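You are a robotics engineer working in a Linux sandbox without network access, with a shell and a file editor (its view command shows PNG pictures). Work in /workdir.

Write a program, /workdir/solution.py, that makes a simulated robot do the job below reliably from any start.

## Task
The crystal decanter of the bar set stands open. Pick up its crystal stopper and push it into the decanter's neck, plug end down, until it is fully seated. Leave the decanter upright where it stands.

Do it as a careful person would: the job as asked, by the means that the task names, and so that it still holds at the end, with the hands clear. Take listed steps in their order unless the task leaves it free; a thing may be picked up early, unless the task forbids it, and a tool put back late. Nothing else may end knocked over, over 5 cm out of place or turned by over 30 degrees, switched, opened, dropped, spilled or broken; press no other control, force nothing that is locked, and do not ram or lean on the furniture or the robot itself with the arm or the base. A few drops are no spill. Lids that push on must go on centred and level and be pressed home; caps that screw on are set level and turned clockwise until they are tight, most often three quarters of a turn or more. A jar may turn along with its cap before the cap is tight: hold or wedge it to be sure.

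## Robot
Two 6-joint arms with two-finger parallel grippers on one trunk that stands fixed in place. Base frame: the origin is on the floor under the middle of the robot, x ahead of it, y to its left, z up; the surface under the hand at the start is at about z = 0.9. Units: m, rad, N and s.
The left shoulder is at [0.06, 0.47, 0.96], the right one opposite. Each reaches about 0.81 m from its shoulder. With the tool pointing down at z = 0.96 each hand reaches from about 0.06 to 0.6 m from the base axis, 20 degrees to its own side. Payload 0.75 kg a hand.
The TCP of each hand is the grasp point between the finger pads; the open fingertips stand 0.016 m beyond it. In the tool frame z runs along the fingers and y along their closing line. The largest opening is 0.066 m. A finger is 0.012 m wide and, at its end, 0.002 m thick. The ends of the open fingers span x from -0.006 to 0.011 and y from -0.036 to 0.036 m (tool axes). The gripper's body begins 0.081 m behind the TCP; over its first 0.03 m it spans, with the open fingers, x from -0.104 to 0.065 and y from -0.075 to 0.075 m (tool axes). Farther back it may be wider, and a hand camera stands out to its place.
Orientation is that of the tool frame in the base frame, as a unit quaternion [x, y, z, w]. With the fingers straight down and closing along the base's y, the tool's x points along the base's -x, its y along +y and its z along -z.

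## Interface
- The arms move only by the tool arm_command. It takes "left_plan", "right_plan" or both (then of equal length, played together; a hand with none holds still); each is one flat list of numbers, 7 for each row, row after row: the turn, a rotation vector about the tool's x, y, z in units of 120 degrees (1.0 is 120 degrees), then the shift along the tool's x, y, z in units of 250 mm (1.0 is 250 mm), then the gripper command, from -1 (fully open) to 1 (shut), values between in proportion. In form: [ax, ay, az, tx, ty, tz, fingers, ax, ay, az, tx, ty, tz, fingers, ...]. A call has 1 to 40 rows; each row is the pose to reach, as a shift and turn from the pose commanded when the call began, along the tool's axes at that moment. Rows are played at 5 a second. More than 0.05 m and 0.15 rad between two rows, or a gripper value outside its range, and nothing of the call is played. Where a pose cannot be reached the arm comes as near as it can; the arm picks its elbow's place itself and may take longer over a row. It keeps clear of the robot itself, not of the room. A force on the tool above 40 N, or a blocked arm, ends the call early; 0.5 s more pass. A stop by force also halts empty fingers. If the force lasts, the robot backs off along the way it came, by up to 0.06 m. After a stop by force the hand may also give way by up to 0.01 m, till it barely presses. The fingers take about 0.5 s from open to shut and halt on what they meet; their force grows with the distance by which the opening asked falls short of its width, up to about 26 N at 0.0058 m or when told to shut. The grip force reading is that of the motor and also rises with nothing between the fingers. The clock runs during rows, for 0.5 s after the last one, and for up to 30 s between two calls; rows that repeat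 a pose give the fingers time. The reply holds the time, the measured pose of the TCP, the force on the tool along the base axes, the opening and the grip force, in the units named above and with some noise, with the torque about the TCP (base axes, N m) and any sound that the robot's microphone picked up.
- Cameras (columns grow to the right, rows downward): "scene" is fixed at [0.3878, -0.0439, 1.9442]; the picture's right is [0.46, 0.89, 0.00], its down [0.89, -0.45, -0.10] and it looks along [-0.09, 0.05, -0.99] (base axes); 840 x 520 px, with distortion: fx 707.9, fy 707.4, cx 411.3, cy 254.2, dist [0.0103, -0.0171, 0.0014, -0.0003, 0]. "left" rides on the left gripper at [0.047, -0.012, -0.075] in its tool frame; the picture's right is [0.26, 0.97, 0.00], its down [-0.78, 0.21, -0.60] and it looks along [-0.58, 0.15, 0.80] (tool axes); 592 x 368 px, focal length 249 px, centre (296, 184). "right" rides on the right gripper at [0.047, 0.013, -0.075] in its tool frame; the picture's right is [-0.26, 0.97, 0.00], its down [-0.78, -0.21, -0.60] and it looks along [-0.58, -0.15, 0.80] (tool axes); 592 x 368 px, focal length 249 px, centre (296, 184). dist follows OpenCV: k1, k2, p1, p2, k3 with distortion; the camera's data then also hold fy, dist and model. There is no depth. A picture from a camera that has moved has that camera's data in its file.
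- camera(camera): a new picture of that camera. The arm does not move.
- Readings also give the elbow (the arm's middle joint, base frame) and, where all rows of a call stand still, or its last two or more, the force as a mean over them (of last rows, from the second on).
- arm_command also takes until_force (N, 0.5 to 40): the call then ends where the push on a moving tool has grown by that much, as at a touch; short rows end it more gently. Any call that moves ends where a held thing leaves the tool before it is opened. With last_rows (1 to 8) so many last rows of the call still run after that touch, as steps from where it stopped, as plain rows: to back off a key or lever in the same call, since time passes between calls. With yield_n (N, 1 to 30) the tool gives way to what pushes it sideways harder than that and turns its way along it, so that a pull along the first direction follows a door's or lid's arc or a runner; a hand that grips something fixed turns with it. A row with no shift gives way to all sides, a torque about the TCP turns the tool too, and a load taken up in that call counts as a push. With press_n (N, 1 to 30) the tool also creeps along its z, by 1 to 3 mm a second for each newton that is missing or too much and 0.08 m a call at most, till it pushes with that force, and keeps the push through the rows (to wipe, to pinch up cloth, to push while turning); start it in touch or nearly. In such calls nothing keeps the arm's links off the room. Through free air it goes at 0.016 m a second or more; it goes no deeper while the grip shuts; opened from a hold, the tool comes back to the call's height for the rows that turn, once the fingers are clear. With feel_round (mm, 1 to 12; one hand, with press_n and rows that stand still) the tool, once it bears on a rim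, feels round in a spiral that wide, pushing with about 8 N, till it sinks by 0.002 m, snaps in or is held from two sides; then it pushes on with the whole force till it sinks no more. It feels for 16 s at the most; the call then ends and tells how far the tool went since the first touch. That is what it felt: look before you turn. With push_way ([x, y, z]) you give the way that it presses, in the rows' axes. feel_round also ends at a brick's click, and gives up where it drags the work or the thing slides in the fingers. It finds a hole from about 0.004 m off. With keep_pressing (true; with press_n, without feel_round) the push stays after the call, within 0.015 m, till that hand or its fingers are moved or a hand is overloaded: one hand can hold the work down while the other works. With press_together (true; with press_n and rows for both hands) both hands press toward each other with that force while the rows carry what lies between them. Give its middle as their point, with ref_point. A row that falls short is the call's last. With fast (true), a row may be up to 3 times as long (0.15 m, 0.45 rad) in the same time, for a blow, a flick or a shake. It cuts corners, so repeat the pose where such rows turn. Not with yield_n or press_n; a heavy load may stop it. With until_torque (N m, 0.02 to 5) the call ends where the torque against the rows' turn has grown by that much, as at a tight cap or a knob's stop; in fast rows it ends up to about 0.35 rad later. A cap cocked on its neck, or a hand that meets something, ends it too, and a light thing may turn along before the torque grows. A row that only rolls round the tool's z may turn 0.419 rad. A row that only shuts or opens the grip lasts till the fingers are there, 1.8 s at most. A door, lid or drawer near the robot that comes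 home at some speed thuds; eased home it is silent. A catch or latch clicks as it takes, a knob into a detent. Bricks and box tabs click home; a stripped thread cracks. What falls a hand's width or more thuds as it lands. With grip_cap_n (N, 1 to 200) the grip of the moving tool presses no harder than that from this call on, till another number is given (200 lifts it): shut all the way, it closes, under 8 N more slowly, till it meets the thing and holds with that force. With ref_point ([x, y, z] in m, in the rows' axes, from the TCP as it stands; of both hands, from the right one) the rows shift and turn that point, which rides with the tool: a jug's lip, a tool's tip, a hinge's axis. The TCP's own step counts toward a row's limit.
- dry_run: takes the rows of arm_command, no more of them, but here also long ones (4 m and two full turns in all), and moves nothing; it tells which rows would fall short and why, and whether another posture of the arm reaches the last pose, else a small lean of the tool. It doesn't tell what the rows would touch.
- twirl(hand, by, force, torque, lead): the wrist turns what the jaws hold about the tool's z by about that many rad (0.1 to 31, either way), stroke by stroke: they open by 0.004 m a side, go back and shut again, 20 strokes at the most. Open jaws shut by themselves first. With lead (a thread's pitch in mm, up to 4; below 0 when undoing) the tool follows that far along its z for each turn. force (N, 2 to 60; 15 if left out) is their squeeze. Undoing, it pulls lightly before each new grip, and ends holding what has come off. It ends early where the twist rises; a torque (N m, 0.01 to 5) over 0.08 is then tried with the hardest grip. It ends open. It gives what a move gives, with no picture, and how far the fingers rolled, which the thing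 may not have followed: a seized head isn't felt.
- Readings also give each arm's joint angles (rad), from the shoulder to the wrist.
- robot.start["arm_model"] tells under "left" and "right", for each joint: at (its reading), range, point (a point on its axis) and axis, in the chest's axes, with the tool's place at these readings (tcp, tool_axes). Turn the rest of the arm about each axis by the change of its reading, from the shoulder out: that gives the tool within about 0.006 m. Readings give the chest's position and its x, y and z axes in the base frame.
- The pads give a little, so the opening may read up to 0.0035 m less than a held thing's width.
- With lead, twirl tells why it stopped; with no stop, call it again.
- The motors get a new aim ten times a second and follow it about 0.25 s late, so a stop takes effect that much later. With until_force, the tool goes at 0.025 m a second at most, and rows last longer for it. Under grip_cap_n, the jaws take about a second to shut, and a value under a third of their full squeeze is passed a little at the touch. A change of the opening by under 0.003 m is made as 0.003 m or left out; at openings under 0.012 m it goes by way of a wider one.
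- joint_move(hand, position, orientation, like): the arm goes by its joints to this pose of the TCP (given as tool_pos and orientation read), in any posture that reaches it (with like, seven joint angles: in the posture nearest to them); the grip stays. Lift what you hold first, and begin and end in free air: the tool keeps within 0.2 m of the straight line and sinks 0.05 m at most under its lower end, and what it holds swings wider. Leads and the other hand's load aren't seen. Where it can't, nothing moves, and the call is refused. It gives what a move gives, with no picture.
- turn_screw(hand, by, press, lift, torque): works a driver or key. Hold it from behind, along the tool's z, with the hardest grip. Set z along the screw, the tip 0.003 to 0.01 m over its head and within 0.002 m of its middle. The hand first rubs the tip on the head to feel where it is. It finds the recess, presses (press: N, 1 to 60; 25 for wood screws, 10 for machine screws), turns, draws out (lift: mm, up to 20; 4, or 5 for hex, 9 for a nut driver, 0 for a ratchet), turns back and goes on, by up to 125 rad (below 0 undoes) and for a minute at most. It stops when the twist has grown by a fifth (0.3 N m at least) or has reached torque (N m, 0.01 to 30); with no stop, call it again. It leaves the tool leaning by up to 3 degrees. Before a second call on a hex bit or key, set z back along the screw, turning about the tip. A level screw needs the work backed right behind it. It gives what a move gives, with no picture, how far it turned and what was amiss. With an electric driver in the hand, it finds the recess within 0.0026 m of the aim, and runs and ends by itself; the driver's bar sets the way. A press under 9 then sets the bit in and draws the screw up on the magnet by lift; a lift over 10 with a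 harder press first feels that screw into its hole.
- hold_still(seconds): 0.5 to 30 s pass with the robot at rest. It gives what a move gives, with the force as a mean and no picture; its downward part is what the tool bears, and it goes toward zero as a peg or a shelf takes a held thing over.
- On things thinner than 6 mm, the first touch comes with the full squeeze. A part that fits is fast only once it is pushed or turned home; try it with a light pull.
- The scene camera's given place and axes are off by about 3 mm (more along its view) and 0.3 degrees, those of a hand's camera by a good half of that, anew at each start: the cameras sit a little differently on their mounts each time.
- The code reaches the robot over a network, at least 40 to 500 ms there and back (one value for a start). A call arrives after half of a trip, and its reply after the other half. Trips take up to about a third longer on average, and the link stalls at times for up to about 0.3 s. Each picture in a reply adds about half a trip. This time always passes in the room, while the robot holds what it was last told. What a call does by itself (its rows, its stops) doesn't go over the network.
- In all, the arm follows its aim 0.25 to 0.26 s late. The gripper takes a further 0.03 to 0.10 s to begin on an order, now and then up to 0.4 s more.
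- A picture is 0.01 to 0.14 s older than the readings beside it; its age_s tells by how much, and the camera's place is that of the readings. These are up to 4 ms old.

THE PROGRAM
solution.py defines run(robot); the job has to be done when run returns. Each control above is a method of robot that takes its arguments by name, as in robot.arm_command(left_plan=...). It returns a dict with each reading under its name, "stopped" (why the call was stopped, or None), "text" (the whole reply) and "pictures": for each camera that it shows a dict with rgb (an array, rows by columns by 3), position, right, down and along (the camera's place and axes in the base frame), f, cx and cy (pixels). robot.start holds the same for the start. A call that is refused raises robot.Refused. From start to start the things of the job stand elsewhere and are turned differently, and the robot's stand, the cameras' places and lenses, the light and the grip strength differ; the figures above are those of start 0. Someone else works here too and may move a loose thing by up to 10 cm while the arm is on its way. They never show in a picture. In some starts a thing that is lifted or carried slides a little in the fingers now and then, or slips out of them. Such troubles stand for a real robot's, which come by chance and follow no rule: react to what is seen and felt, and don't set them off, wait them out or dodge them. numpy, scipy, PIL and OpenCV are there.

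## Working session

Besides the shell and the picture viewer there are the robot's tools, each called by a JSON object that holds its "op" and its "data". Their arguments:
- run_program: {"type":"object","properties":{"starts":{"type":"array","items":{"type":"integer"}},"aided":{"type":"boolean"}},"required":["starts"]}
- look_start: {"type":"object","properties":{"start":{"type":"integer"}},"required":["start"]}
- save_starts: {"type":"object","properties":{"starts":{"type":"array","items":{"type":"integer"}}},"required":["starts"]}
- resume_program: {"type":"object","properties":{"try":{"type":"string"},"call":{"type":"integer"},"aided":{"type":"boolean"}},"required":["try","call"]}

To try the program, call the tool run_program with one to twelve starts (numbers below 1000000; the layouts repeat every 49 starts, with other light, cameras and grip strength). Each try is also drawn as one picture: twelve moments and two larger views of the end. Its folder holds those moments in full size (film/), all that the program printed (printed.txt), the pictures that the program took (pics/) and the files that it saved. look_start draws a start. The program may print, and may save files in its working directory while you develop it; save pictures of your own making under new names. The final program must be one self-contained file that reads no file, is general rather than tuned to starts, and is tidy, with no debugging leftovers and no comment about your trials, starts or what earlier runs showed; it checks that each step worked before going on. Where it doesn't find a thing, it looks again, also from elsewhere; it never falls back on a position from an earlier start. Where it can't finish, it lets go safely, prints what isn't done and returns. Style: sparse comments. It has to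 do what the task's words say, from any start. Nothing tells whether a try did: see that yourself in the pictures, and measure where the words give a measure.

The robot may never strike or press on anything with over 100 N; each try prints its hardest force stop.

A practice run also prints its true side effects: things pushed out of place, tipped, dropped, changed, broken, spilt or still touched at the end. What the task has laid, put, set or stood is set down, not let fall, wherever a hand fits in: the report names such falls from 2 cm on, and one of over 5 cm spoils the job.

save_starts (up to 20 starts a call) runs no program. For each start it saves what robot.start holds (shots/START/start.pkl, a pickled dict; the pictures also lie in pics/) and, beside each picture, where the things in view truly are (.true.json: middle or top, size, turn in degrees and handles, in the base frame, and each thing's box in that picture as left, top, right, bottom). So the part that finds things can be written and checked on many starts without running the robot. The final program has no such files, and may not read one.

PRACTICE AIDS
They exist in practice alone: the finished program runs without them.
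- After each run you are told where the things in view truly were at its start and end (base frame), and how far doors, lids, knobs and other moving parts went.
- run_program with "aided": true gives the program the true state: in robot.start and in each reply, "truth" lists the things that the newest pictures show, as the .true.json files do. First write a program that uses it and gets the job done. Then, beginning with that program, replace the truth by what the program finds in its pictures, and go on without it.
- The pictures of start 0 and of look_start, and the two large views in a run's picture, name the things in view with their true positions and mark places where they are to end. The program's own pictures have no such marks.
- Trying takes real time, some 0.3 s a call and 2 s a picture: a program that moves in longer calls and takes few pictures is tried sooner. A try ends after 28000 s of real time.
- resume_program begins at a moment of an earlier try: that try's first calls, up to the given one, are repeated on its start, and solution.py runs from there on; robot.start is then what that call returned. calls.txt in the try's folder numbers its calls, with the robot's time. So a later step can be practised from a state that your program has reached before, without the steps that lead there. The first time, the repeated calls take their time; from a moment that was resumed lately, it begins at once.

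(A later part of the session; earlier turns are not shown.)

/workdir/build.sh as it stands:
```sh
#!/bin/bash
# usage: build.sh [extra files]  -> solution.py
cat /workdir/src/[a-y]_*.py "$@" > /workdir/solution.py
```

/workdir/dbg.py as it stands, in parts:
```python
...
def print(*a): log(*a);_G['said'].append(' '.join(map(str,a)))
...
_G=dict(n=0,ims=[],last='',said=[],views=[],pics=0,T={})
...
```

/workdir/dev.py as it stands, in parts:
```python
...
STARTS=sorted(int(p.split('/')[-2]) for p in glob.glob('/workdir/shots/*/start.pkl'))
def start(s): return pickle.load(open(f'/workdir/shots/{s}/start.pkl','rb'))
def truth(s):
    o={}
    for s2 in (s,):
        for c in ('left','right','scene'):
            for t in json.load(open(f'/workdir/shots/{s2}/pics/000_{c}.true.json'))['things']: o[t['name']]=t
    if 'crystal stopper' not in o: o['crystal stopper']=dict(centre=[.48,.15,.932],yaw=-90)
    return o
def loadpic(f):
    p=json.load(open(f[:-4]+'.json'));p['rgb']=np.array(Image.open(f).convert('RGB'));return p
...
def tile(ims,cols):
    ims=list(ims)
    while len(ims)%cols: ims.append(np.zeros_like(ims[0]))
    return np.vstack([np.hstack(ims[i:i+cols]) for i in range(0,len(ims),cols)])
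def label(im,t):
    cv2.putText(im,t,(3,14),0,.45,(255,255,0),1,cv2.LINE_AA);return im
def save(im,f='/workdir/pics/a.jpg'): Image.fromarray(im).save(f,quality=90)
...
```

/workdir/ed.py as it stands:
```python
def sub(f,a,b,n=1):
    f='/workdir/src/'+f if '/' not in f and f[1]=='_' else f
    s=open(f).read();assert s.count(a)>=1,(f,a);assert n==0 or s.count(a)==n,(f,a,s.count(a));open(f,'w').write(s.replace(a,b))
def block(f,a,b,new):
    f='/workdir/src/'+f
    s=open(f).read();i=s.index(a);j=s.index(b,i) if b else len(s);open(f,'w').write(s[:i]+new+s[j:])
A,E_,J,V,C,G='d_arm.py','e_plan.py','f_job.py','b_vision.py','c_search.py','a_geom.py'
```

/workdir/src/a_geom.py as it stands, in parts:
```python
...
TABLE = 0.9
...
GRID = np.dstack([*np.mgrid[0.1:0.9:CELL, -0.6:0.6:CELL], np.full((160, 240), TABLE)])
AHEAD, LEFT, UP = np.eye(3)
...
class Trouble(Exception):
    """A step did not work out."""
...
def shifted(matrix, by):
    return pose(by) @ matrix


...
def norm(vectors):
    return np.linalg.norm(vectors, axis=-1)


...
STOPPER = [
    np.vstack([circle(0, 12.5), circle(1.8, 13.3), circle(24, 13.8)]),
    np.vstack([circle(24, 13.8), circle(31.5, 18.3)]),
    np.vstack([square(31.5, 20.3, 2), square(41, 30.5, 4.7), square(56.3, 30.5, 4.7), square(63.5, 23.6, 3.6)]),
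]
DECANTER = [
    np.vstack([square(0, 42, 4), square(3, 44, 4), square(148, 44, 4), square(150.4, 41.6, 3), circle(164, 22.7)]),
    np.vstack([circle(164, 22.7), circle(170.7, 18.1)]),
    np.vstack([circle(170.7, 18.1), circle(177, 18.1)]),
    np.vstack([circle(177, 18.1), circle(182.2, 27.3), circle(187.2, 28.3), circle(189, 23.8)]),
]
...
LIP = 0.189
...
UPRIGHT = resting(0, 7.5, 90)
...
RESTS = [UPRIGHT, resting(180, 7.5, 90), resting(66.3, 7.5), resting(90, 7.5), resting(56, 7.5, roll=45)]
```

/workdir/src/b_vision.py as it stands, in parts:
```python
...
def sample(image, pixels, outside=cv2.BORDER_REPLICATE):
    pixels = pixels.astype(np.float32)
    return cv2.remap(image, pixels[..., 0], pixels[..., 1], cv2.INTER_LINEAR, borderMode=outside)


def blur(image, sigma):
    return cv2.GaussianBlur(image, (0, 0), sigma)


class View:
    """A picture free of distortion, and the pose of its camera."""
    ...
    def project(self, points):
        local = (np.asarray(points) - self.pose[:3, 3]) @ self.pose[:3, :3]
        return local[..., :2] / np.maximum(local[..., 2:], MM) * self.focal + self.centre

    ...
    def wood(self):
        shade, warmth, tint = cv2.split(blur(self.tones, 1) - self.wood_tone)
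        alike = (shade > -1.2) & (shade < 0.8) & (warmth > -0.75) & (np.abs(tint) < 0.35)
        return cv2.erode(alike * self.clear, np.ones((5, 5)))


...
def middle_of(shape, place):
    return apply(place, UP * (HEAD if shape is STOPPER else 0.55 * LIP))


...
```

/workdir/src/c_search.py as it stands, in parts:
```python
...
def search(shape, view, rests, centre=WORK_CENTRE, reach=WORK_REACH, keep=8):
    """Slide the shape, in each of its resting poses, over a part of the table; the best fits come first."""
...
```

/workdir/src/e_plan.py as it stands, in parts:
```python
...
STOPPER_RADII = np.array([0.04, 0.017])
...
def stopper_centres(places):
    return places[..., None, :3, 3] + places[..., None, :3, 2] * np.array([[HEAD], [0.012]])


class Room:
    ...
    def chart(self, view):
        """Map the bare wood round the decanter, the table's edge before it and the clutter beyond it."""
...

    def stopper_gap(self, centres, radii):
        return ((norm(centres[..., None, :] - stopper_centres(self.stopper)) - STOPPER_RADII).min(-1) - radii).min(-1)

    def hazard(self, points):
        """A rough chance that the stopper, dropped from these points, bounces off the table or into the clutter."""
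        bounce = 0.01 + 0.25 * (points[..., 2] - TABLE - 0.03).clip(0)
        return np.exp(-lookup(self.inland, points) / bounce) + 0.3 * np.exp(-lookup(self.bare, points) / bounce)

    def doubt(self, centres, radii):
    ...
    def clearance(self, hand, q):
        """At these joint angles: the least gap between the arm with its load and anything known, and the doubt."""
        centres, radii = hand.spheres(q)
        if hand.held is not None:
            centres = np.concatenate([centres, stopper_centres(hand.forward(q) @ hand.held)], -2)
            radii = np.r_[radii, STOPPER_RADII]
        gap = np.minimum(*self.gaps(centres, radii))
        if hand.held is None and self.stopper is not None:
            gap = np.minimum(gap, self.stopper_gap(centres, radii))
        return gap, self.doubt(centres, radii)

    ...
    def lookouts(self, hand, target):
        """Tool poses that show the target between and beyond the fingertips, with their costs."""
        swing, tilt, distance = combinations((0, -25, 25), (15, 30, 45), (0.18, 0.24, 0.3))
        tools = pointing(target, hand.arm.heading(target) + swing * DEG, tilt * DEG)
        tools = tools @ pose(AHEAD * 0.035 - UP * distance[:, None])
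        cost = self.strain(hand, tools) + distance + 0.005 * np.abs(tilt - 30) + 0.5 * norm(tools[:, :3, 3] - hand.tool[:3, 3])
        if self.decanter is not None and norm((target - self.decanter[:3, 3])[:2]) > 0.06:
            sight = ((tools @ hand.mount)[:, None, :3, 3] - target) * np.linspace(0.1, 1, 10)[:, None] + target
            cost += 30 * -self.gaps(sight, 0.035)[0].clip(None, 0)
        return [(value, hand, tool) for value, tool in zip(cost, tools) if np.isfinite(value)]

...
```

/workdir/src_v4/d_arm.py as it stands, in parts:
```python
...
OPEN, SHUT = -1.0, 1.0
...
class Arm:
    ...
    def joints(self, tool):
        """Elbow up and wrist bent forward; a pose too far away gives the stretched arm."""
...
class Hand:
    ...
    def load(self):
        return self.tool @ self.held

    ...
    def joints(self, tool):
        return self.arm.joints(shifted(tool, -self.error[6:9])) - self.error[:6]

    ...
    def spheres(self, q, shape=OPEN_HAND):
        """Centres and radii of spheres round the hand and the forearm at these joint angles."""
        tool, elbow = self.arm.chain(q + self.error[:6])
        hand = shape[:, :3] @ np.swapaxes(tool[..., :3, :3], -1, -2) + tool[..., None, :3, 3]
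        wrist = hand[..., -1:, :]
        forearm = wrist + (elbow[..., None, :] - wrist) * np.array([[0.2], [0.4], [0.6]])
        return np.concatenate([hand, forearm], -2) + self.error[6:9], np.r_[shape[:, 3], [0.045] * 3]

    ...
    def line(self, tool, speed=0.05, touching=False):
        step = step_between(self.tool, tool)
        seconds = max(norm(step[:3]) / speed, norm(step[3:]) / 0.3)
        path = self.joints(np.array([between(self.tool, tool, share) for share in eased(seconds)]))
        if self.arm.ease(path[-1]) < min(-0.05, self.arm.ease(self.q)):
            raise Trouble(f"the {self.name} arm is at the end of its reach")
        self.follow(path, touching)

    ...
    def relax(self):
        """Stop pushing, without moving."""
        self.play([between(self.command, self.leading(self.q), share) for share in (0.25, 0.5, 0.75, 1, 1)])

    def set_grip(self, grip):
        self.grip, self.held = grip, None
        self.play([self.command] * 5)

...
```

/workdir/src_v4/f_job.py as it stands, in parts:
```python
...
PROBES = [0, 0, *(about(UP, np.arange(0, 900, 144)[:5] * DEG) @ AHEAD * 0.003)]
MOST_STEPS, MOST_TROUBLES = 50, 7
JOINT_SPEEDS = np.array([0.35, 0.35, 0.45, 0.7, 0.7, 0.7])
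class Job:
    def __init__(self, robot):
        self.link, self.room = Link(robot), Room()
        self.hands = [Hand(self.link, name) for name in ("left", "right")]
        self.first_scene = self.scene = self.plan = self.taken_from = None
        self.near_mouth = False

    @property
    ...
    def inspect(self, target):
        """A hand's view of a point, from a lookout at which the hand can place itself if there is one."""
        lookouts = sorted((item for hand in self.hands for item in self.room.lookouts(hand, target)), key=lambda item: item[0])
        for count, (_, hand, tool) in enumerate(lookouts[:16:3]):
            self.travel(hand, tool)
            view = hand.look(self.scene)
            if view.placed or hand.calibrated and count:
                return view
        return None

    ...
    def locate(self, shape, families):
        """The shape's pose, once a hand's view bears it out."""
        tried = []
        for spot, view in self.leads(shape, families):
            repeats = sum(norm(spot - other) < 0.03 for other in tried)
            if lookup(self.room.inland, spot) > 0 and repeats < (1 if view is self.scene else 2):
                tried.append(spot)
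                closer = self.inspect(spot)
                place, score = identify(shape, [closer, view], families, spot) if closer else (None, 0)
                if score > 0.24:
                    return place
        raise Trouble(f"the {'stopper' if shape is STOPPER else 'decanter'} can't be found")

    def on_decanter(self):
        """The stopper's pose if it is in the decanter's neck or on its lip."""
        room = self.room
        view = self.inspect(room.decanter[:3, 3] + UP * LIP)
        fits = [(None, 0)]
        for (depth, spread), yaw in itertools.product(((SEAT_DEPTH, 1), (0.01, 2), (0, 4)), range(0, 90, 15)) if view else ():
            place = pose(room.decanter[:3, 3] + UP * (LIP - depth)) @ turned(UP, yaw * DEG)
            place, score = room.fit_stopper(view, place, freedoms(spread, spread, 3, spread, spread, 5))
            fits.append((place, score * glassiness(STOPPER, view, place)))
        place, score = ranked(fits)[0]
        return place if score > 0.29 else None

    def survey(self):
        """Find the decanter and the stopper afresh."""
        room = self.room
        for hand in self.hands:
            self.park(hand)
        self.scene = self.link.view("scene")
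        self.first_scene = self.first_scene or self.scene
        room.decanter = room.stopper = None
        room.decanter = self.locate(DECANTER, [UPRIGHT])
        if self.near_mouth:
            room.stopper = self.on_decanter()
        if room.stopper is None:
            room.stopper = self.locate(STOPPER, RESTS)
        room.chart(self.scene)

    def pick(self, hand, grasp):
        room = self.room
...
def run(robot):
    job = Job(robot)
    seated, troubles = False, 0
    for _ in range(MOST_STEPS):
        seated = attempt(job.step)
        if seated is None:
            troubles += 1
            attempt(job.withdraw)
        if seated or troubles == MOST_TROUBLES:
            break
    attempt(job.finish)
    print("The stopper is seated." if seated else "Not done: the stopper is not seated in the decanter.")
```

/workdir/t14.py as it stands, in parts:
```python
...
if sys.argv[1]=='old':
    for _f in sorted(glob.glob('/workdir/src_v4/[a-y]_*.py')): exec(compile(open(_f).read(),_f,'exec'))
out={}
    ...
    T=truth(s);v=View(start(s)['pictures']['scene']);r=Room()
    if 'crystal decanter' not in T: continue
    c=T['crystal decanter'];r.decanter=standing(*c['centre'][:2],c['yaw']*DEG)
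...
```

```bash
cd /workdir && cat > t15.py <<'E'
from dev import *
(a,ra),(b,rb)=[pickle.load(open('o_%s.pkl'%k,'rb')) for k in('old','new')]
ims=[]
for s in (0,2,4,31,34,36,40,44):
    v=View(start(s)['pictures']['scene']);im=sample(v.rgb,v.project(GRID)).copy()
    im=cv2.resize(im,None,fx=1.7,fy=1.7)
    for m,c in ((a,(255,0,255)),(b,(0,255,0))):
        k=cv2.resize((m[s][0]>0).astype(np.uint8),im.shape[1::-1],interpolation=cv2.INTER_NEAREST)
        cv2.drawContours(im,cv2.findContours(k,cv2.RETR_LIST,cv2.CHAIN_APPROX_NONE)[0],-1,c,1)
    ims.append(label(im,str(s)))
save(tile(ims,3))
print([(k,v[:2]) for k,v in rb.items() if not v[0]])
E
python t15.py
```

```text
[((7, 2, 'inspect'), (False, 1)), ((48, 11, 'inspect'), (False, 20)), ((48, 12, 'inspect'), (False, 10)), ((44, 6, 'inspect'), (False, 0)), ((44, 7, 'inspect'), (False, 0)), ((44, 10, 'inspect'), (False, 6)), ((35, 2, 'inspect'), (False, 0)), ((28, 8, 'insert'), (False, 0)), ((28, 11, 'inspect'), (False, 3)), ((28, 12, 'inspect'), (False, 1))]
```

View /workdir/pics/a.jpg

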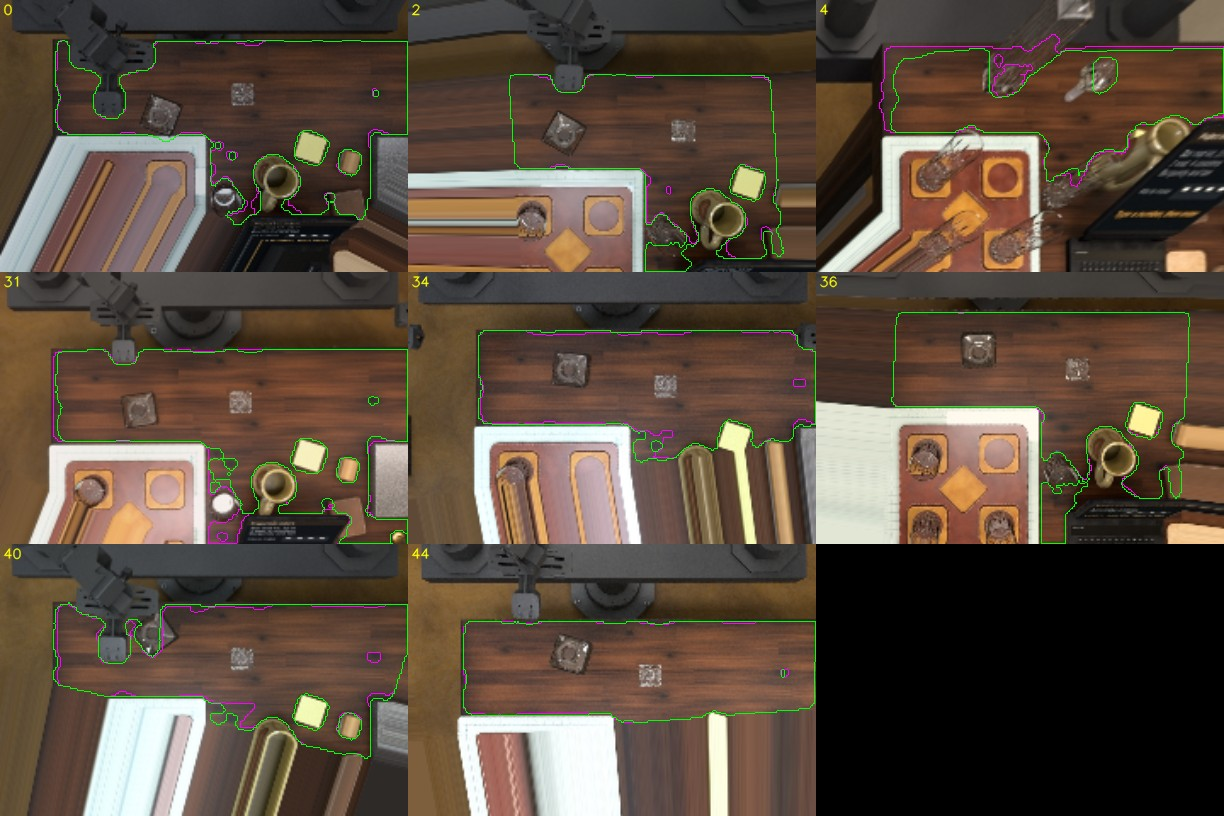

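```bash
cd /workdir && cat > t16.py <<'E'
from dev import *
v=View(start(4)['pictures']['scene'])
print(v.wood_tone)
for p in ((0.23,-0.25),(0.23,0.2),(0.3,-0.3),(0.36,-0.3),(0.28,0.22),(0.24,0.1)):
    print(p,sample(blur(v.tones,1),v.project(np.array([[[*p,TABLE]]])))[0,0]-v.wood_tone)
E
python t16.py; cat > t17.py <<'E'
import sys
from dev import *
if sys.argv[1]=='old':
    for _f in sorted(glob.glob('/workdir/src_v4/[a-y]_*.py')): exec(compile(open(_f).read(),_f,'exec'))
R=[]
for s in STARTS:
    T=truth(s);v=View(start(s)['pictures']['scene']);row=[s]
    for shape,name,fam in ((DECANTER,'crystal decanter',[UPRIGHT]),(STOPPER,'crystal stopper',RESTS)):
        if name not in T: row+=[np.nan]*3;continue
        F=search(shape,v,np.vstack([f[::2] for f in fam[:3]]))
        ok=[norm(middle_of(shape,P)[:2]-T[name]['centre'][:2])<.025 for P,_ in F]
        row+=[ok.index(True) if any(ok) else 9,max([sc for (P,sc),o in zip(F,ok) if o]+[0]),max([sc for (P,sc),o in zip(F,ok) if not o]+[0])]
    R.append(row)
R=np.array(R);print(sys.argv[1]);print(R[(R[:,1]>0)|(R[:,4]>0)]);print(np.nanpercentile(R,[0,5,50,95,100],axis=0))
E
(OMP_NUM_THREADS=1 timeout 570 python t17.py old > o0.txt & OMP_NUM_THREADS=1 timeout 570 python t17.py new > o1.txt; wait); cat o0.txt o1.txt
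```

```text
[ 4.25  1.93 -0.09]
(0.23, -0.25) [-0.11 -1.03 -0.03]
(0.23, 0.2) [-0.34 -0.92  0.02]
(0.3, -0.3) [-0.02 -0.48 -0.07]
(0.36, -0.3) [ 0.18  0.07 -0.01]
(0.28, 0.22) [ 0.15 -0.92  0.03]
(0.24, 0.1) [ 0.06 -0.97  0.01]
old
[[24.    2.    0.3   0.34  0.    0.4   0.22]
 [25.    0.    0.3   0.14  9.    0.    0.39]
 [33.    2.    0.21  0.25  0.    0.44  0.27]
 [74.    0.    0.34  0.19  9.    0.    0.43]]
[[ 0.    0.    0.21  0.1   0.    0.    0.2 ]
 [ 2.75  0.    0.25  0.13  0.    0.38  0.2 ]
 [27.5   0.    0.33  0.2   0.    0.43  0.24]
 [59.25  0.    0.37  0.3   0.    0.48  0.34]
 [79.    2.    0.45  0.34  9.    0.5   0.43]]
new
[[25.    0.    0.3   0.13  9.    0.    0.39]
 [33.    2.    0.21  0.25  0.    0.44  0.27]
 [74.    0.    0.34  0.19  9.    0.    0.43]]
[[ 0.    0.    0.21  0.1   0.    0.    0.2 ]
 [ 2.75  0.    0.25  0.11  0.    0.38  0.2 ]
 [27.5   0.    0.33  0.19  0.    0.43  0.24]
 [59.25  0.    0.37  0.28  0.    0.48  0.34]
 [79.    2.    0.45  0.29  9.    0.5   0.43]]
```

```bash
cd /workdir && python - <<'E'
from ed import *
sub(V,"warmth > -0.75","warmth > -1.15")
E
sed -n '/== insert/,$p' runs/032_start43/log.txt | grep -v -e tile -e settle | cut -c1-210
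```

```text
== insert t 93.8 call 42 right
    TRUE sto [0.446, -0.203, 1.155] y-54.0 t29 dec [0.434, -0.085, 0.994] y-3.0 t0
  look right NOT PLACED [0. 0. 0. 0. 0. 0.] held 0.41 d [-0.1 -0.1  0.2] [0.  0.2 0.3] at [ 432.3 -203.  1129.2]
  fit insert D 0.42 [434.1 -77.3 902.8] d [ 1.1 -0.2  2.8  0.   0.   0. ]
    TRUE sto [0.432, -0.085, 1.15] y-55.0 t1 dec [0.434, -0.085, 0.994] y-3.0 t0
  look right - [0. 0. 0. 0. 0. 0.] held 0.42 d [-0.  -0.   0.3] [0.2 0.2 0.1] at [ 432.4  -76.3 1120. ]
  fit line_up D 0.26 [432.1 -77.5 902.8] d [-2.1 -0.2  0.   0.   0.   0. ]
    TRUE sto [0.433, -0.087, 1.135] y-55.0 t1 dec [0.434, -0.085, 0.994] y-3.0 t0
  look right - [0. 0. 0. 0. 0. 0.] held 0.39 d [-0.1  0.  -0.1] [-0.2 -0.3 -0.2] at [ 433.2  -78.1 1104.8]
  fit line_up D 0.29 [431.1 -77.4 902.8] d [-0.9  0.1  0.   0.   0.   0. ]
    call 51 t 111.3 [0.4274, -0.076, 1.1372] [8.8, 13.7, 14.5] 0.0604 
    call 52 t 113.2 [0.4266, -0.0765, 1.1374] [3.0, 2.3, 4.0] 0.0604 
    TRUE sto [0.427, -0.087, 1.136] y-54.0 t4 dec [0.434, -0.085, 0.994] y-3.0 t0
  look right - [0. 0. 0. 0. 0. 0.] held 0.35 d [-0.5  0.2 -0.4] [-0.3  4.  -0.4] at [ 424.7  -80.  1105.6]
  fit line_up D 0.28 [430.8 -78.2 902.8] d [-0.4 -0.8  0.   0.   0.   0. ]
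    call 57 t 120.7 [0.4241, -0.0786, 1.1381] [10.6, 15.3, 8.8] 0.0604 
    call 58 t 122.6 [0.4243, -0.0788, 1.138] [5.7, 6.2, 10.4] 0.0604 
    TRUE sto [0.429, -0.09, 1.136] y-55.0 t0 dec [0.434, -0.085, 0.994] y-3.0 t0
  look right - [0. 0. 0. 0. 0. 0.] held 0.35 d [-0.3  0.   0.4] [ 0.1  0.7 -0. ] at [ 429.4  -81.5 1105.4]
  fit line_up D 0.27 [430.6 -77.7 902.8] d [-0.2  0.5  0.   0.   0.   0. ]
    call 63 t 130.1 [0.4269, -0.0755, 1.1298] [4.2, 5.4, 6.6] 0.0604 
== press t 130.1 call 63 right
    call 64 t 132.2 [0.4272, -0.0749, 1.1172] [2.2, 1.5, 9.1] 0.0604 
    call 65 t 134.9 [0.4271, -0.074, 1.1153] [-4.2, -6.0, -3.8] 0.0604 heard: snap | stopped in row 10 (right hand): the force on the tool changed by as much as was asked; the commanded pose now lies on the row
    call 66 t 136.6 [0.427, -0.0741, 1.1152] [-0.2, 0.6, 0.7] 0.066 
    call 67 t 138.1 [0.4267, -0.0745, 1.1198] [-1.0, -2.3, -9.4] 0.066 
    call 68 t 139.8 [0.4281, -0.0739, 1.1356] [-0.5, -0.7, -10.2] 0.066 
    call 69 t 141.8 [0.4308, -0.0762, 1.157] [1.2, 0.4, -9.8] 0.066 
    call 70 t 143.7 [0.4093, -0.0894, 1.1764] [11.5, 14.4, 6.1] 0.066 
== on_decanter t 143.7 call 70
    call 71 t 146.4 [0.3256, -0.1951, 1.198] [9.0, 9.6, 8.8] 0.066 
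    TRUE sto [0.434, -0.085, 1.099] y-55.0 t0 dec [0.434, -0.085, 0.994] y-3.0 t0
  look right NOT PLACED [0. 0. 0. 0. 0. 0.]
    call 73 t 149.9 [0.3825, -0.2299, 1.1851] [-12.6, -3.3, -11.2] 0.066 
  look right NOT PLACED [0. 0. 0. 0. 0. 0.]
  on_decanter: none
== survey t 149.9 call 74
  search 1.8s [('0.34', [435.0, -78.0], 0), ('0.23', [456.0, -79.0], 0), ('0.18', [695.0, 50.0], 0), ('0.17', [400.0, -77.0], 0)]
  look right placed [ 0.   0.5 -0.7 -0.   0.1  0.1]
  identify D [ 434.7  -78.4 1004. ] ['0.32'] [ 433.8  -77.5 1004. ] 0
== on_decanter t 161.0 call 78
  look right NOT PLACED [0. 0. 0. 0. 0. 0.]
  look right NOT PLACED [0. 0. 0. 0. 0. 0.]
  on_decanter 0.29 gl 1.00 depth 20.7 lean 0.1 [ 433.3  -76.9 1068.3   -0.1   -0.    29.1]
The stopper is seated.
```

```bash
cd /workdir && grep -v -e settle -e call runs/032_start41/log.txt | cut -c1-170 | head -70
```

```text
    TRUE sto [0.43, 0.1, 0.932] y-90.0 t0 dec [0.462, -0.022, 0.994] y-8.0 t0
    TRUE dec [0.462, -0.022, 0.994] y-8.0 t0
  search 1.7s [('0.33', [463.0, -26.0], 0), ('0.21', [490.0, -29.0], 0), ('0.20', [697.0, 36.0], 0), ('0.17', [467.0, 3.0], 0)]
    TRUE sto [0.43, 0.1, 0.932] y-90.0 t0 dec [0.462, -0.022, 0.994] y-8.0 t0
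  look right placed [-0.7 -3.8  1.7  1.6  1.6 -3.3]
  identify D [ 463.4  -26.5 1004. ] ['0.28'] [ 463.9  -27.5 1004. ] 0
   tile 0 pic 2
  search 4.6s [('0.46', [432.0, 94.0], 0), ('0.36', [433.0, 101.0], 180), ('0.24', [397.0, 95.0], 66), ('0.24', [717.0, 18.0], 0)]
  look left placed [ 6.5 -0.8 -5.7  3.5 -0.3 -3.4]
  identify S [431.7  93.7 948.7] ['0.41', '0.15', '0.17', '0.15', '0.19'] [432.   93.8 948.7] 0
   tile 1 pic 3
  look left placed [-0.2 -1.7  1.6 -0.1  0.2 -0.2]
  fit pick S 0.40 [431.9  94.2 900. ] d [-0.1  0.4  0.   0.   0.  -0.3]
   tile 2 pic 4
  look left placed [0.1 0.2 0.  0.1 0.  0. ]
  fit pick S 0.40 [431.9  93.5 900. ] d [ 0.1 -0.7  0.   0.   0.   0.4]
   tile 3 pic 5
  look left - [0. 0. 0. 0. 0. 0.]
  fit pick S 0.38 [432.3  93.4 900.4] d [ 0.4 -0.2  0.4  0.   0.  -0.3]
   tile 4 pic 6
    TRUE sto [0.429, 0.101, 0.965] y-90.0 t1 dec [0.462, -0.022, 0.994] y-8.0 t0
  look left - [0. 0. 0. 0. 0. 0.] held 0.38 d [-0.3 -0.3  1. ] [-0.1  0.7  0.5] at [430.6  95.3 931.1]
   tile 5 pic 7
Trouble: the stopper slipped out of the fingers.
    TRUE dec [0.462, -0.022, 0.994] y-8.0 t0
  search 1.5s [('0.33', [463.0, -27.0], 0), ('0.23', [697.0, 36.0], 0), ('0.21', [490.0, -29.0], 0), ('0.20', [460.0, -22.0], 0)]
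    TRUE sto [0.485, 0.06, 0.924] y-38.0 t65 dec [0.462, -0.022, 0.994] y-8.0 t0
  look right placed [-0.3  0.9  1.1  0.3 -0.4 -0.2]
  identify D [ 462.9  -26.7 1004. ] ['0.28'] [ 463.7  -27.5 1004. ] 0
   tile 6 pic 9
  look left placed [-0.5  0.4 -0.8  0.   0.  -0.1]
  identify S [492.1  60.4 930. ] ['0.20', '0.19', '0.37', '0.26', '0.23'] [496.  67. 931.] 66
   tile 7 pic 10
  look left NOT PLACED [0. 0. 0. 0. 0. 0.]
    TRUE dec [0.462, -0.022, 0.994] y-8.0 t0
  search 1.5s [('0.29', [463.0, -26.0], 0), ('0.21', [490.0, -29.0], 0), ('0.20', [697.0, 35.0], 0), ('0.16', [439.0, -24.0], 0)]
    TRUE sto [0.444, 0.059, 0.924] y-2.0 t65 dec [0.462, -0.022, 0.994] y-8.0 t0
  look right placed [-1.  -0.5 -1.2 -0.2  0.2  0.1]
  identify D [ 463.   -25.9 1004. ] ['0.28'] [ 464.   -27.5 1004. ] 0
   tile 8 pic 13
  look left placed [ 0.2 -0.2 -0.2  0.  -0.  -0. ]
  identify S [445.8  62.  930. ] ['0.17', '0.16', '0.31', '0.19', '0.17'] [446.   69.1 931. ] 66
   tile 9 pic 14
  look left placed [ 0.3 -0.1  1.1 -0.1  0.  -0. ]
  fit pick S 0.33 [445.1  24.7 911.5] d [ 1.   0.1  0.  -0.  -0.   1. ]
   tile 10 pic 15
  look left placed [ 0.1  0.1 -0.1  0.   0.   0.1]
  fit pick S 0.38 [444.2  24.5 911.5] d [-0.8 -0.2  0.  -0.  -0.  -0.9]
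   tile 11 pic 16
  look left - [0. 0. 0. 0. 0. 0.]
  fit pick S 0.38 [444.3  23.6 911.1] d [ 0.  -0.9 -0.3  0.   0.   0.3]
   tile 12 pic 17
    TRUE sto [0.443, 0.06, 0.954] y-2.0 t64 dec [0.462, -0.022, 0.994] y-8.0 t0
  look left - [0. 0. 0. 0. 0. 0.] held 0.36 d [-0.3  0.2  0.4] [0.7 2.6 0.2] at [442.8  25.5 938.4]
   tile 13 pic 18
    TRUE sto [0.427, 0.304, 0.993] y30.0 t2 dec [0.462, -0.022, 0.994] y-8.0 t0
  look left placed [ 0.  -0.8 -0.1 -0.1  0.1 -0.1] held 0.39 d [-0.1  0.  -0.7] [-0.7 -1.9  0.1] at [431.1 295.9 961.1]
   tile 14 pic 19
    TRUE sto [0.429, 0.307, 0.932] y30.0 t0 dec [0.462, -0.022, 0.994] y-8.0 t0
  look left placed [-0.4 -0.7 -0.3  0.1 -0.3 -0.1]
  fit pick S 0.40 [432.  300.3 900. ] d [ 2.   0.3  0.   0.   0.  -0.3]
   tile 15 pic 20
  look left placed [-0.2 -0.1  0.3 -0.1  0.2 -0.1]
  fit pick S 0.40 [431.8 300.1 900. ] d [-0.3 -0.2  0.   0.   0.  -0. ]
   tile 16 pic 21
  look left - [0. 0. 0. 0. 0. 0.]
  fit pick S 0.41 [431.6 299.8 900.1] d [-0.1 -0.3  0.1  0.   0.  -0.5]
   tile 17 pic 22
    TRUE sto [0.429, 0.306, 0.968] y29.0 t2 dec [0.462, -0.022, 0.994] y-8.0 t0
  look left - [0. 0. 0. 0. 0. 0.] held 0.43 d [0.4 0.9 0.7] [-0.1 -2.5  0.2] at [432.3 297.4 936.5]
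```

```bash
cd /workdir && grep -h "on_decanter[ :][0-9 n]" runs/03[012]_start*/log.txt | grep -v == | cut -c1-60 | sort | awk '{print $2,$6}' | tr '\n' ';'; grep -A1 "on_decanter 0" runs/032_start43/log.txt; python - <<'E'
from dev import *
F=sorted(glob.glob('runs/032_start43/pics/*right.png'))[-5:]
print(F)
save(tile([cv2.resize(loadpic(f)['rgb'],(444,276)) for f in F],3))
E
```

```text
0.29 20.7;0.33 19.3;0.33 20.5;0.34 20.8;0.35 20.5;0.36 21.5;0.37 21.8;0.37 21.9;0.37 22.3;0.38 21.0;0.40 20.9;0.40 22.6;0.41 20.5;0.41 20.9;0.41 21.4;0.43 21.0;0.45 20.8;0.45 21.4;none ;  on_decanter 0.29 gl 1.00 depth 20.7 lean 0.1 [ 433.3  -76.9 1068.3   -0.1   -0.    29.1]
   tile 22 pic 23
['runs/032_start43/pics/092_right.png', 'runs/032_start43/pics/094_right.png', 'runs/032_start43/pics/099_right.png', 'runs/032_start43/pics/102_right.png', 'runs/032_start43/pics/104_right.png']
```

View /workdir/pics/a.jpg

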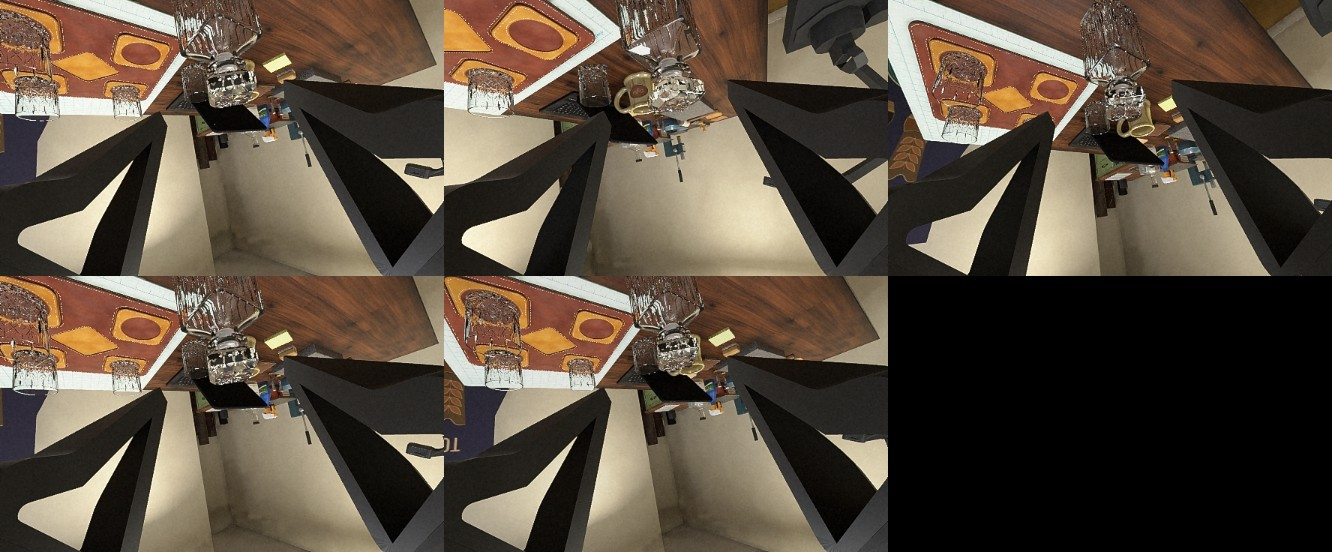

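```bash
cd /workdir && cat > x7.py <<'E'
from ed import *
block(E_,"    def stopper_gap(","    def hazard(",'''    def stopper_gap(self, centres, radii):
        """The least gap between spheres and the stopper, which may be on the decanter while its place is not known."""
        if self.stopper is None and self.decanter is None:
            return np.inf
        place = shifted(self.decanter, UP * (LIP - 0.01)) if self.stopper is None else self.stopper
        return ((norm(centres[..., None, :] - stopper_centres(place)) - STOPPER_RADII).min(-1) - radii).min(-1)

''')
sub(E_,"if hand.held is None and self.stopper is not None:","if hand.held is None:")
sub(E_,'''        return [(value, hand, tool) for value, tool in zip(cost, tools) if np.isfinite(value)]''','''        able = np.isfinite(cost) & (self.stopper_gap(*hand.spheres(hand.joints(tools))) > 0.02)
        return [(value, hand, tool) for value, tool in zip(cost[able], tools[able])]''')
sub(J,"        self.near_mouth = False\n","        self.near_mouth, self.vain_searches = False, 0\n")
sub(J,"        for count, (_, hand, tool) in enumerate(lookouts[:16:3]):","        skipped = 5 * self.vain_searches\n        for count, (_, hand, tool) in enumerate((lookouts[skipped:] + lookouts[:skipped])[:16:3]):")
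sub(J,'''        raise Trouble(f"the {'stopper' if''','''        self.vain_searches += 1
        raise Trouble(f"the {'stopper' if''')
sub(J,"return place if score > 0.29 else None","return place if score > (0.21 if self.link.snapped else 0.29) else None")
sub(J,"        room.chart(self.scene)\n","        room.chart(self.scene)\n        self.vain_searches = 0\n")
sub(J,"MOST_STEPS, MOST_TROUBLES = 50, 7","MOST_STEPS, MOST_TROUBLES, MOST_SEARCHES = 70, 14, 4")
sub(J,"if seated or troubles == MOST_TROUBLES:","if seated or troubles == MOST_TROUBLES or job.vain_searches == MOST_SEARCHES:")
E
python x7.py && ./build.sh dbg.py && grep -v -e settle -e call -e tile -e search -e fit -e look runs/032_start31/log.txt | cut -c1-150 | head -70
```

```text
    TRUE sto [0.48, 0.1, 0.932] y-90.0 t0 dec [0.503, -0.18, 0.994] y8.0 t0
    TRUE dec [0.503, -0.18, 0.994] y8.0 t0
  identify D [ 506.4 -181.6 1004. ] ['0.31'] [ 506.3 -180.8 1004. ] 0
    TRUE sto [0.48, 0.1, 0.932] y-90.0 t0 dec [0.503, -0.18, 0.994] y8.0 t0
  identify S [483.3  98.7 948.7] ['0.40', '0.16', '0.20', '0.19', '0.20'] [483.5  98.7 948.7] 0
    TRUE sto [0.48, 0.101, 0.959] y-90.0 t2 dec [0.503, -0.18, 0.994] y8.0 t0
Trouble: the stopper slipped out of the fingers.
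    TRUE dec [0.503, -0.18, 0.994] y8.0 t0
  identify D [ 506.4 -181.6 1004. ] ['0.30'] [ 506.8 -180.5 1004. ] 0
    TRUE sto [0.464, 0.069, 0.932] y-127.0 t0 dec [0.503, -0.18, 0.994] y8.0 t0
  identify S [461.6  64.3 930. ] ['0.40', '0.20', '0.24', '0.29', '0.20'] [467.6  67.9 948.7] 0
Trouble: the stopper slipped out of the fingers.
    TRUE dec [0.503, -0.18, 0.994] y8.0 t0
  identify D [ 506.5 -181.7 1004. ] ['0.32'] [ 506.7 -181.4 1004. ] 0
    TRUE sto [0.471, 0.074, 0.932] y-128.0 t0 dec [0.503, -0.18, 0.994] y8.0 t0
  identify S [470.   69.2 930. ] ['0.40', '0.19', '0.25', '0.26', '0.19'] [474.5  73.  948.7] 0
    TRUE sto [0.474, 0.078, 0.933] y-126.0 t5 dec [0.503, -0.18, 0.994] y8.0 t0
Trouble: the stopper slipped out of the fingers.
    TRUE dec [0.503, -0.18, 0.994] y8.0 t0
  identify D [ 506.4 -181.6 1004. ] ['0.30'] [ 506.9 -181.3 1004. ] 0
    TRUE sto [0.475, 0.08, 0.932] y-123.0 t0 dec [0.503, -0.18, 0.994] y8.0 t0
  identify S [472.6  70.3 930. ] ['0.40', '0.20', '0.24', '0.27', '0.19'] [478.9  78.7 948.7] 0
    TRUE sto [0.475, 0.079, 0.957] y-124.0 t2 dec [0.503, -0.18, 0.994] y8.0 t0
Trouble: the stopper slipped out of the fingers.
    TRUE dec [0.503, -0.18, 0.994] y8.0 t0
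  identify D [ 506.5 -181.7 1004. ] ['0.32'] [ 506.7 -181.5 1004. ] 0
    TRUE sto [0.474, 0.078, 0.924] y-93.0 t65 dec [0.503, -0.18, 0.994] y8.0 t0
  identify S [470.2  79.8 930. ] ['0.19', '0.19', '0.41', '0.34', '0.22'] [461.5  77.1 931. ] 66
    TRUE sto [0.474, 0.078, 0.951] y-93.0 t64 dec [0.503, -0.18, 0.994] y8.0 t0
    TRUE sto [0.458, 0.03, 0.992] y30.0 t0 dec [0.503, -0.18, 0.994] y8.0 t0
    TRUE sto [0.458, 0.029, 0.932] y30.0 t0 dec [0.503, -0.18, 0.994] y8.0 t0
    TRUE sto [0.458, 0.026, 0.957] y30.0 t2 dec [0.503, -0.18, 0.994] y8.0 t0
    TRUE sto [0.444, -0.136, 1.153] y40.0 t10 dec [0.503, -0.18, 0.994] y8.0 t0
    TRUE sto [0.506, -0.181, 1.151] y35.0 t1 dec [0.503, -0.18, 0.994] y8.0 t0
    TRUE sto [0.504, -0.181, 1.132] y35.0 t0 dec [0.503, -0.18, 0.994] y8.0 t0
    TRUE sto [0.503, -0.18, 1.099] y35.0 t0 dec [0.503, -0.18, 0.994] y8.0 t0
  on_decanter 0.36 gl 1.00 depth 21.5 lean 0.1 [ 507.8 -181.4 1067.5   -0.1    0.    34.5]
The stopper is seated.
```

```bash
cd /workdir && grep -B6 "^Trouble" runs/032_start31/log.txt | grep -v tile| cut -c1-260; cat slips.py; sed -n 1,40p runs/032_start31/calls.txt | cut -c1-160
```

```text
  settle 1 [ 1.7  0.8 -0.4 -0.1  0.3  0.3]
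    TRUE sto [0.48, 0.101, 0.959] y-90.0 t2 dec [0.503, -0.18, 0.994] y8.0 t0
  look left - [0. 0. 0. 0. 0. 0.] held 0.43 d [-0.8  0.7  0.7] [ 0.2 -0.  -0.4] at [482.2 100.1 927.6]
== set_down t 43.7 call 20 left (array([460.,  60., 900.]), 0)
    call 21 t 47.7 [0.4583, 0.0639, 1.0117] [-0.7, 1.5, -0.8] 0.0 stopped in row 13 (left hand): the held thing left the tool; the commanded pose is now the measured one
Trouble: the stopper slipped out of the fingers.
--
  settle 3 [ 1.5  0.4  1.6 -0.   0.   0. ]
  look right - [0. 0. 0. 0. 0. 0.]
  fit pick S 0.44 [467.7  67.3 900.5] d [-0.  -0.3  0.5  0.   0.   0.1]
  settle 1 [-2.3 -0.2 -3.3 -0.3 -0.1 -0. ]
    call 46 t 105.5 [0.4677, 0.0653, 0.9871] [-10.5, -17.1, -5.4] 0.0 stopped in row 7 (right hand): the held thing left the tool; the commanded pose is now the measured one
Trouble: the stopper slipped out of the fingers.
--
  settle 1 [ 0.8 -2.8 -1.2  0.5 -0.   0.5]
    TRUE sto [0.474, 0.078, 0.933] y-126.0 t5 dec [0.503, -0.18, 0.994] y8.0 t0
  look right - [0. 0. 0. 0. 0. 0.] held 0.37 d [16.3 -2.4 28.6] [-0.3  0.7  0.1] at [480.4  77.6 900.4]
== set_down t 160.5 call 69 right (array([474. ,  72.8, 900.1]), 0)
    call 70 t 162.5 [0.4753, 0.0701, 0.9852] [8.9, 10.8, 4.4] 0.0 stopped in row 1 (right hand): the held thing left the tool; the commanded pose is now the measured one
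Trouble: the stopper slipped out of the fingers.
--
  settle 1 [ 0.5 -0.1  1.1 -0.3  0.1 -0.3]
    TRUE sto [0.475, 0.079, 0.957] y-124.0 t2 dec [0.503, -0.18, 0.994] y8.0 t0
  look right - [0. 0. 0. 0. 0. 0.] held 0.44 d [-1.   0.3  0.4] [ 0.   0.1 -0.1] at [477.9  77.2 925. ]
== insert t 220.5 call 95 right
    call 96 t 223.8 [0.4774, -0.0115, 1.0573] [-8.0, -7.2, -4.8] 0.0 stopped in row 9 (right hand): the held thing left the tool; the commanded pose is now the measured one
Trouble: the stopper slipped out of the fingers.
import sys,glob,re,numpy as np
np.set_printoptions(precision=3,suppress=True)
num=lambda s:np.array([float(x) for x in re.findall(r'-?\d+\.?\d*',s)])
for d in sorted(glob.glob('runs/*_start*/log.txt')):
    L=open(d).read().split('\n');step=''
    for i,l in enumerate(L):
        if l.startswith('== '): step=l.split()[1]
        if 'slipped out' in l:
            c=[x for x in L[max(0,i-3):i] if x.startswith('    call')]
            if not c: continue
            p=num(re.findall(r'\[.*?\]',c[-1])[0]);e=None
            for m in L[i:]:
                if m.startswith('== pick') and e is not None: break
                if 'TRUE sto' in m: e=m;break
            if e: q=num(re.findall(r'\[.*?\]',e)[0]);print(d[5:-8],step,p,'->',q,'d %.0f'%(1000*np.hypot(*(q-p)[:2])),(1000*(q-p)[:2]).round(),e.split()[6])
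            else: print(d[5:-8],step,p,'-> lost')
1 4.0 s arm_command
2 4.2 s camera
3 9.3 s arm_command
4 9.5 s camera
5 17.4 s arm_command
6 21.6 s arm_command
7 21.7 s camera
8 27.1 s arm_command
9 27.3 s camera
10 31.1 s arm_command
11 32.4 s arm_command
12 33.7 s arm_command
13 33.9 s camera
14 36.2 s arm_command
15 37.5 s arm_command
16 37.7 s camera
17 39.7 s arm_command
18 41.6 s arm_command
19 43.7 s arm_command
20 43.8 s camera
21 47.7 s arm_command
22 49.2 s arm_command
23 50.9 s arm_command
24 52.8 s arm_command
25 55.2 s arm_command
26 60.4 s arm_command
27 60.5 s camera
28 65.4 s arm_command
29 65.5 s camera
30 69.7 s arm_command
31 74.2 s arm_command
32 74.3 s camera
33 81.0 s arm_command
34 87.3 s arm_command
35 87.5 s camera
36 91.3 s arm_command
37 92.6 s arm_command
38 93.9 s arm_command
39 94.1 s camera
40 96.4 s arm_command
```

```bash
cd /workdir && cat > dbg2.py <<'E'


_press=Job.press
def _forced(self,hand):
    if _G.get('forced'): return _press(self,hand)
    _G['forced']=1
    mode=int(abs(self.room.decanter[0,3])*1e4)%2
    _G['said'].append('FORCED%d'%mode)
    if mode:
        hand.set_grip(OPEN);hand.grip=SHUT;hand.grip=OPEN
        raise Trouble('forced drop')
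    rel=self.release
    def release(h):
        del self.release
        h.line(shifted(h.tool,UP*.014),0.02,touching=True);h.line(shifted(h.tool,-UP*.004),0.02,touching=True);h.relax()
        rel(h)
    self.release=release
    return _press(self,hand)
Job.press=_forced
E
./build.sh dbg.py dbg2.py
```

```text
(no output)
```

{"op": "run_program", "data": {"starts": [44,45,46,48,43,47], "aided": true}}

```text
start 44: the program ran to its end; ended at 217 s after 99 calls; force stops 0; side effects: none; picture: runs/033_start44/film.png
truly, at the start (base frame, m): crystal decanter middle [0.424, -0.112, 0.994], turned 164.0 degrees; crystal stopper middle [0.48, 0.1, 0.932], turned -90.0 degrees
truly, at the end (base frame, m): crystal decanter middle [0.424, -0.112, 0.994], turned 164.0 degrees; crystal stopper middle [0.424, -0.112, 1.099], turned -135.0 degrees
truly, parts that move: tablet lid turns from 0 (shut) to 126 (open) degrees: 126.5 at the start, 126.5 to 126.5 on the way, 126.5 at the end
sur; picL; setL; picR; insR; v; FORCED0; preR; pop; on_; picR; insR; v; preR; on_; The stopper is seated. | ([0.424, -0.112, 1.099], 0)

start 45: the program ran to its end; ended at 142 s after 69 calls; force stops 0; side effects: none; picture: runs/033_start45/film.png
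truly, at the start (base frame, m): crystal decanter middle [0.349, -0.203, 0.994], turned 114.0 degrees; felt buffing block middle [0.575, 0.415, 0.916], turned -15.0 degrees; sticky notes middle [0.535, 0.305, 0.905], turned -108.0 degrees; crystal stopper middle [0.38, 0.1, 0.932], turned -90.0 degrees; granite tooling slab middle [0.605, 0.625, 0.92], turned -90.0 degrees
truly, at the end (base frame, m): crystal decanter middle [0.349, -0.203, 0.994], turned 114.0 degrees; crystal stopper middle [0.349, -0.203, 1.099], turned -140.0 degrees; felt buffing block middle [0.575, 0.415, 0.916], turned -15.0 degrees; sticky notes middle [0.535, 0.305, 0.905], turned -108.0 degrees
truly, parts that move: tablet lid turns from 0 (shut) to 126 (open) degrees: 126.5 at the start, 126.5 to 126.5 on the way, 126.5 at the end
sur; picR; insR; v; FORCED1; Trouble: forced drop.; sur; on_; picR; insR; v; preR; on_; The stopper is seated. | ([0.349, -0.203, 1.099], 0)

start 46: the program ran to its end; ended at 172 s after 98 calls; force stops 0; side effects: none; picture: runs/033_start46/film.png
truly, at the start (base frame, m): crystal decanter middle [0.286, -0.071, 0.994], turned 53.0 degrees; crystal stopper middle [0.38, 0.1, 0.932], turned -90.0 degrees; sticky notes middle [0.535, 0.305, 0.905], turned -108.0 degrees; stoneware mug middle [0.632, 0.193, 0.955], turned -90.0 degrees
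truly, at the end (base frame, m): crystal decanter middle [0.286, -0.071, 0.994], turned 53.0 degrees; crystal stopper middle [0.286, -0.071, 1.099], turned -29.0 degrees; felt buffing block middle [0.575, 0.415, 0.916], turned -15.0 degrees; sticky notes middle [0.535, 0.305, 0.905], turned -108.0 degrees
truly, parts that move: tablet lid turns from 0 (shut) to 126 (open) degrees: 126.5 at the start, 126.5 to 126.5 on the way, 126.5 at the end
sur; picL; insL; v; v; v; v; v; v; v; FORCED1; Trouble: forced drop.; sur; on_; picR; insR; v; v; v; preR; on_; The stopper is seated. | ([0.286, -0.071, 1.099], 0)

start 48: the program ran to its end; ended at 217 s after 102 calls; force stops 0; side effects: none; picture: runs/033_start48/film.png
truly, at the start (base frame, m): crystal decanter middle [0.446, 0.021, 0.994], turned 57.0 degrees; crystal stopper middle [0.43, 0.2, 0.932], turned -90.0 degrees
truly, at the end (base frame, m): crystal decanter middle [0.446, 0.021, 0.994], turned 57.0 degrees; sticky notes middle [0.585, 0.405, 0.905], turned -108.0 degrees
truly, parts that move: tablet lid turns from 0 (shut) to 126 (open) degrees: 126.5 at the start, 126.5 to 126.5 on the way, 126.5 at the end
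sur; picL; Trouble: the stopper slipped out of the fingers.; sur; picL; insL; v; FORCED0; preL; pop; on_; picL; insL; v; preL; on_; The stopper is seated. | ([0.446, 0.021, 1.099], 0)

start 43: the program ran to its end; ended at 203 s after 102 calls; force stops 0; side effects: none; picture: runs/033_start43/film.png
truly, at the start (base frame, m): crystal decanter middle [0.434, -0.085, 0.994], turned -3.0 degrees; crystal stopper middle [0.43, 0.1, 0.932], turned -90.0 degrees; felt buffing block middle [0.625, 0.415, 0.916], turned -15.0 degrees; sticky notes middle [0.585, 0.305, 0.905], turned -108.0 degrees
truly, at the end (base frame, m): crystal decanter middle [0.434, -0.085, 0.994], turned -3.0 degrees; crystal stopper middle [0.434, -0.085, 1.099], turned -45.0 degrees
truly, parts that move: tablet lid turns from 0 (shut) to 126 (open) degrees: 126.5 at the start, 126.5 to 126.5 on the way, 126.5 at the end
sur; picL; setL; picR; insR; v; FORCED0; preR; pop; on_; picR; insR; v; preR; on_; The stopper is seated. | ([0.434, -0.085, 1.099], 0)

start 47: the program ran to its end; ended at 203 s after 96 calls; force stops 0; side effects: none; picture: runs/033_start47/film.png
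truly, at the start (base frame, m): crystal decanter middle [0.377, -0.111, 0.994], turned 80.0 degrees; sticky notes middle [0.535, 0.355, 0.905], turned -108.0 degrees; felt buffing block middle [0.575, 0.465, 0.916], turned -15.0 degrees; crystal stopper middle [0.38, 0.15, 0.932], turned -90.0 degrees
truly, at the end (base frame, m): crystal decanter middle [0.377, -0.111, 0.994], turned 80.0 degrees; crystal stopper middle [0.377, -0.111, 1.099], turned -40.0 degrees; sticky notes middle [0.535, 0.355, 0.905], turned -108.0 degrees; felt buffing block middle [0.575, 0.465, 0.916], turned -15.0 degrees
truly, parts that move: tablet lid turns from 0 (shut) to 126 (open) degrees: 126.5 at the start, 126.5 to 126.5 on the way, 126.5 at the end
sur; picL; setL; picR; insR; v; FORCED0; preR; pop; on_; picR; insR; v; preR; on_; The stopper is seated. | ([0.377, -0.111, 1.099], 0)
```

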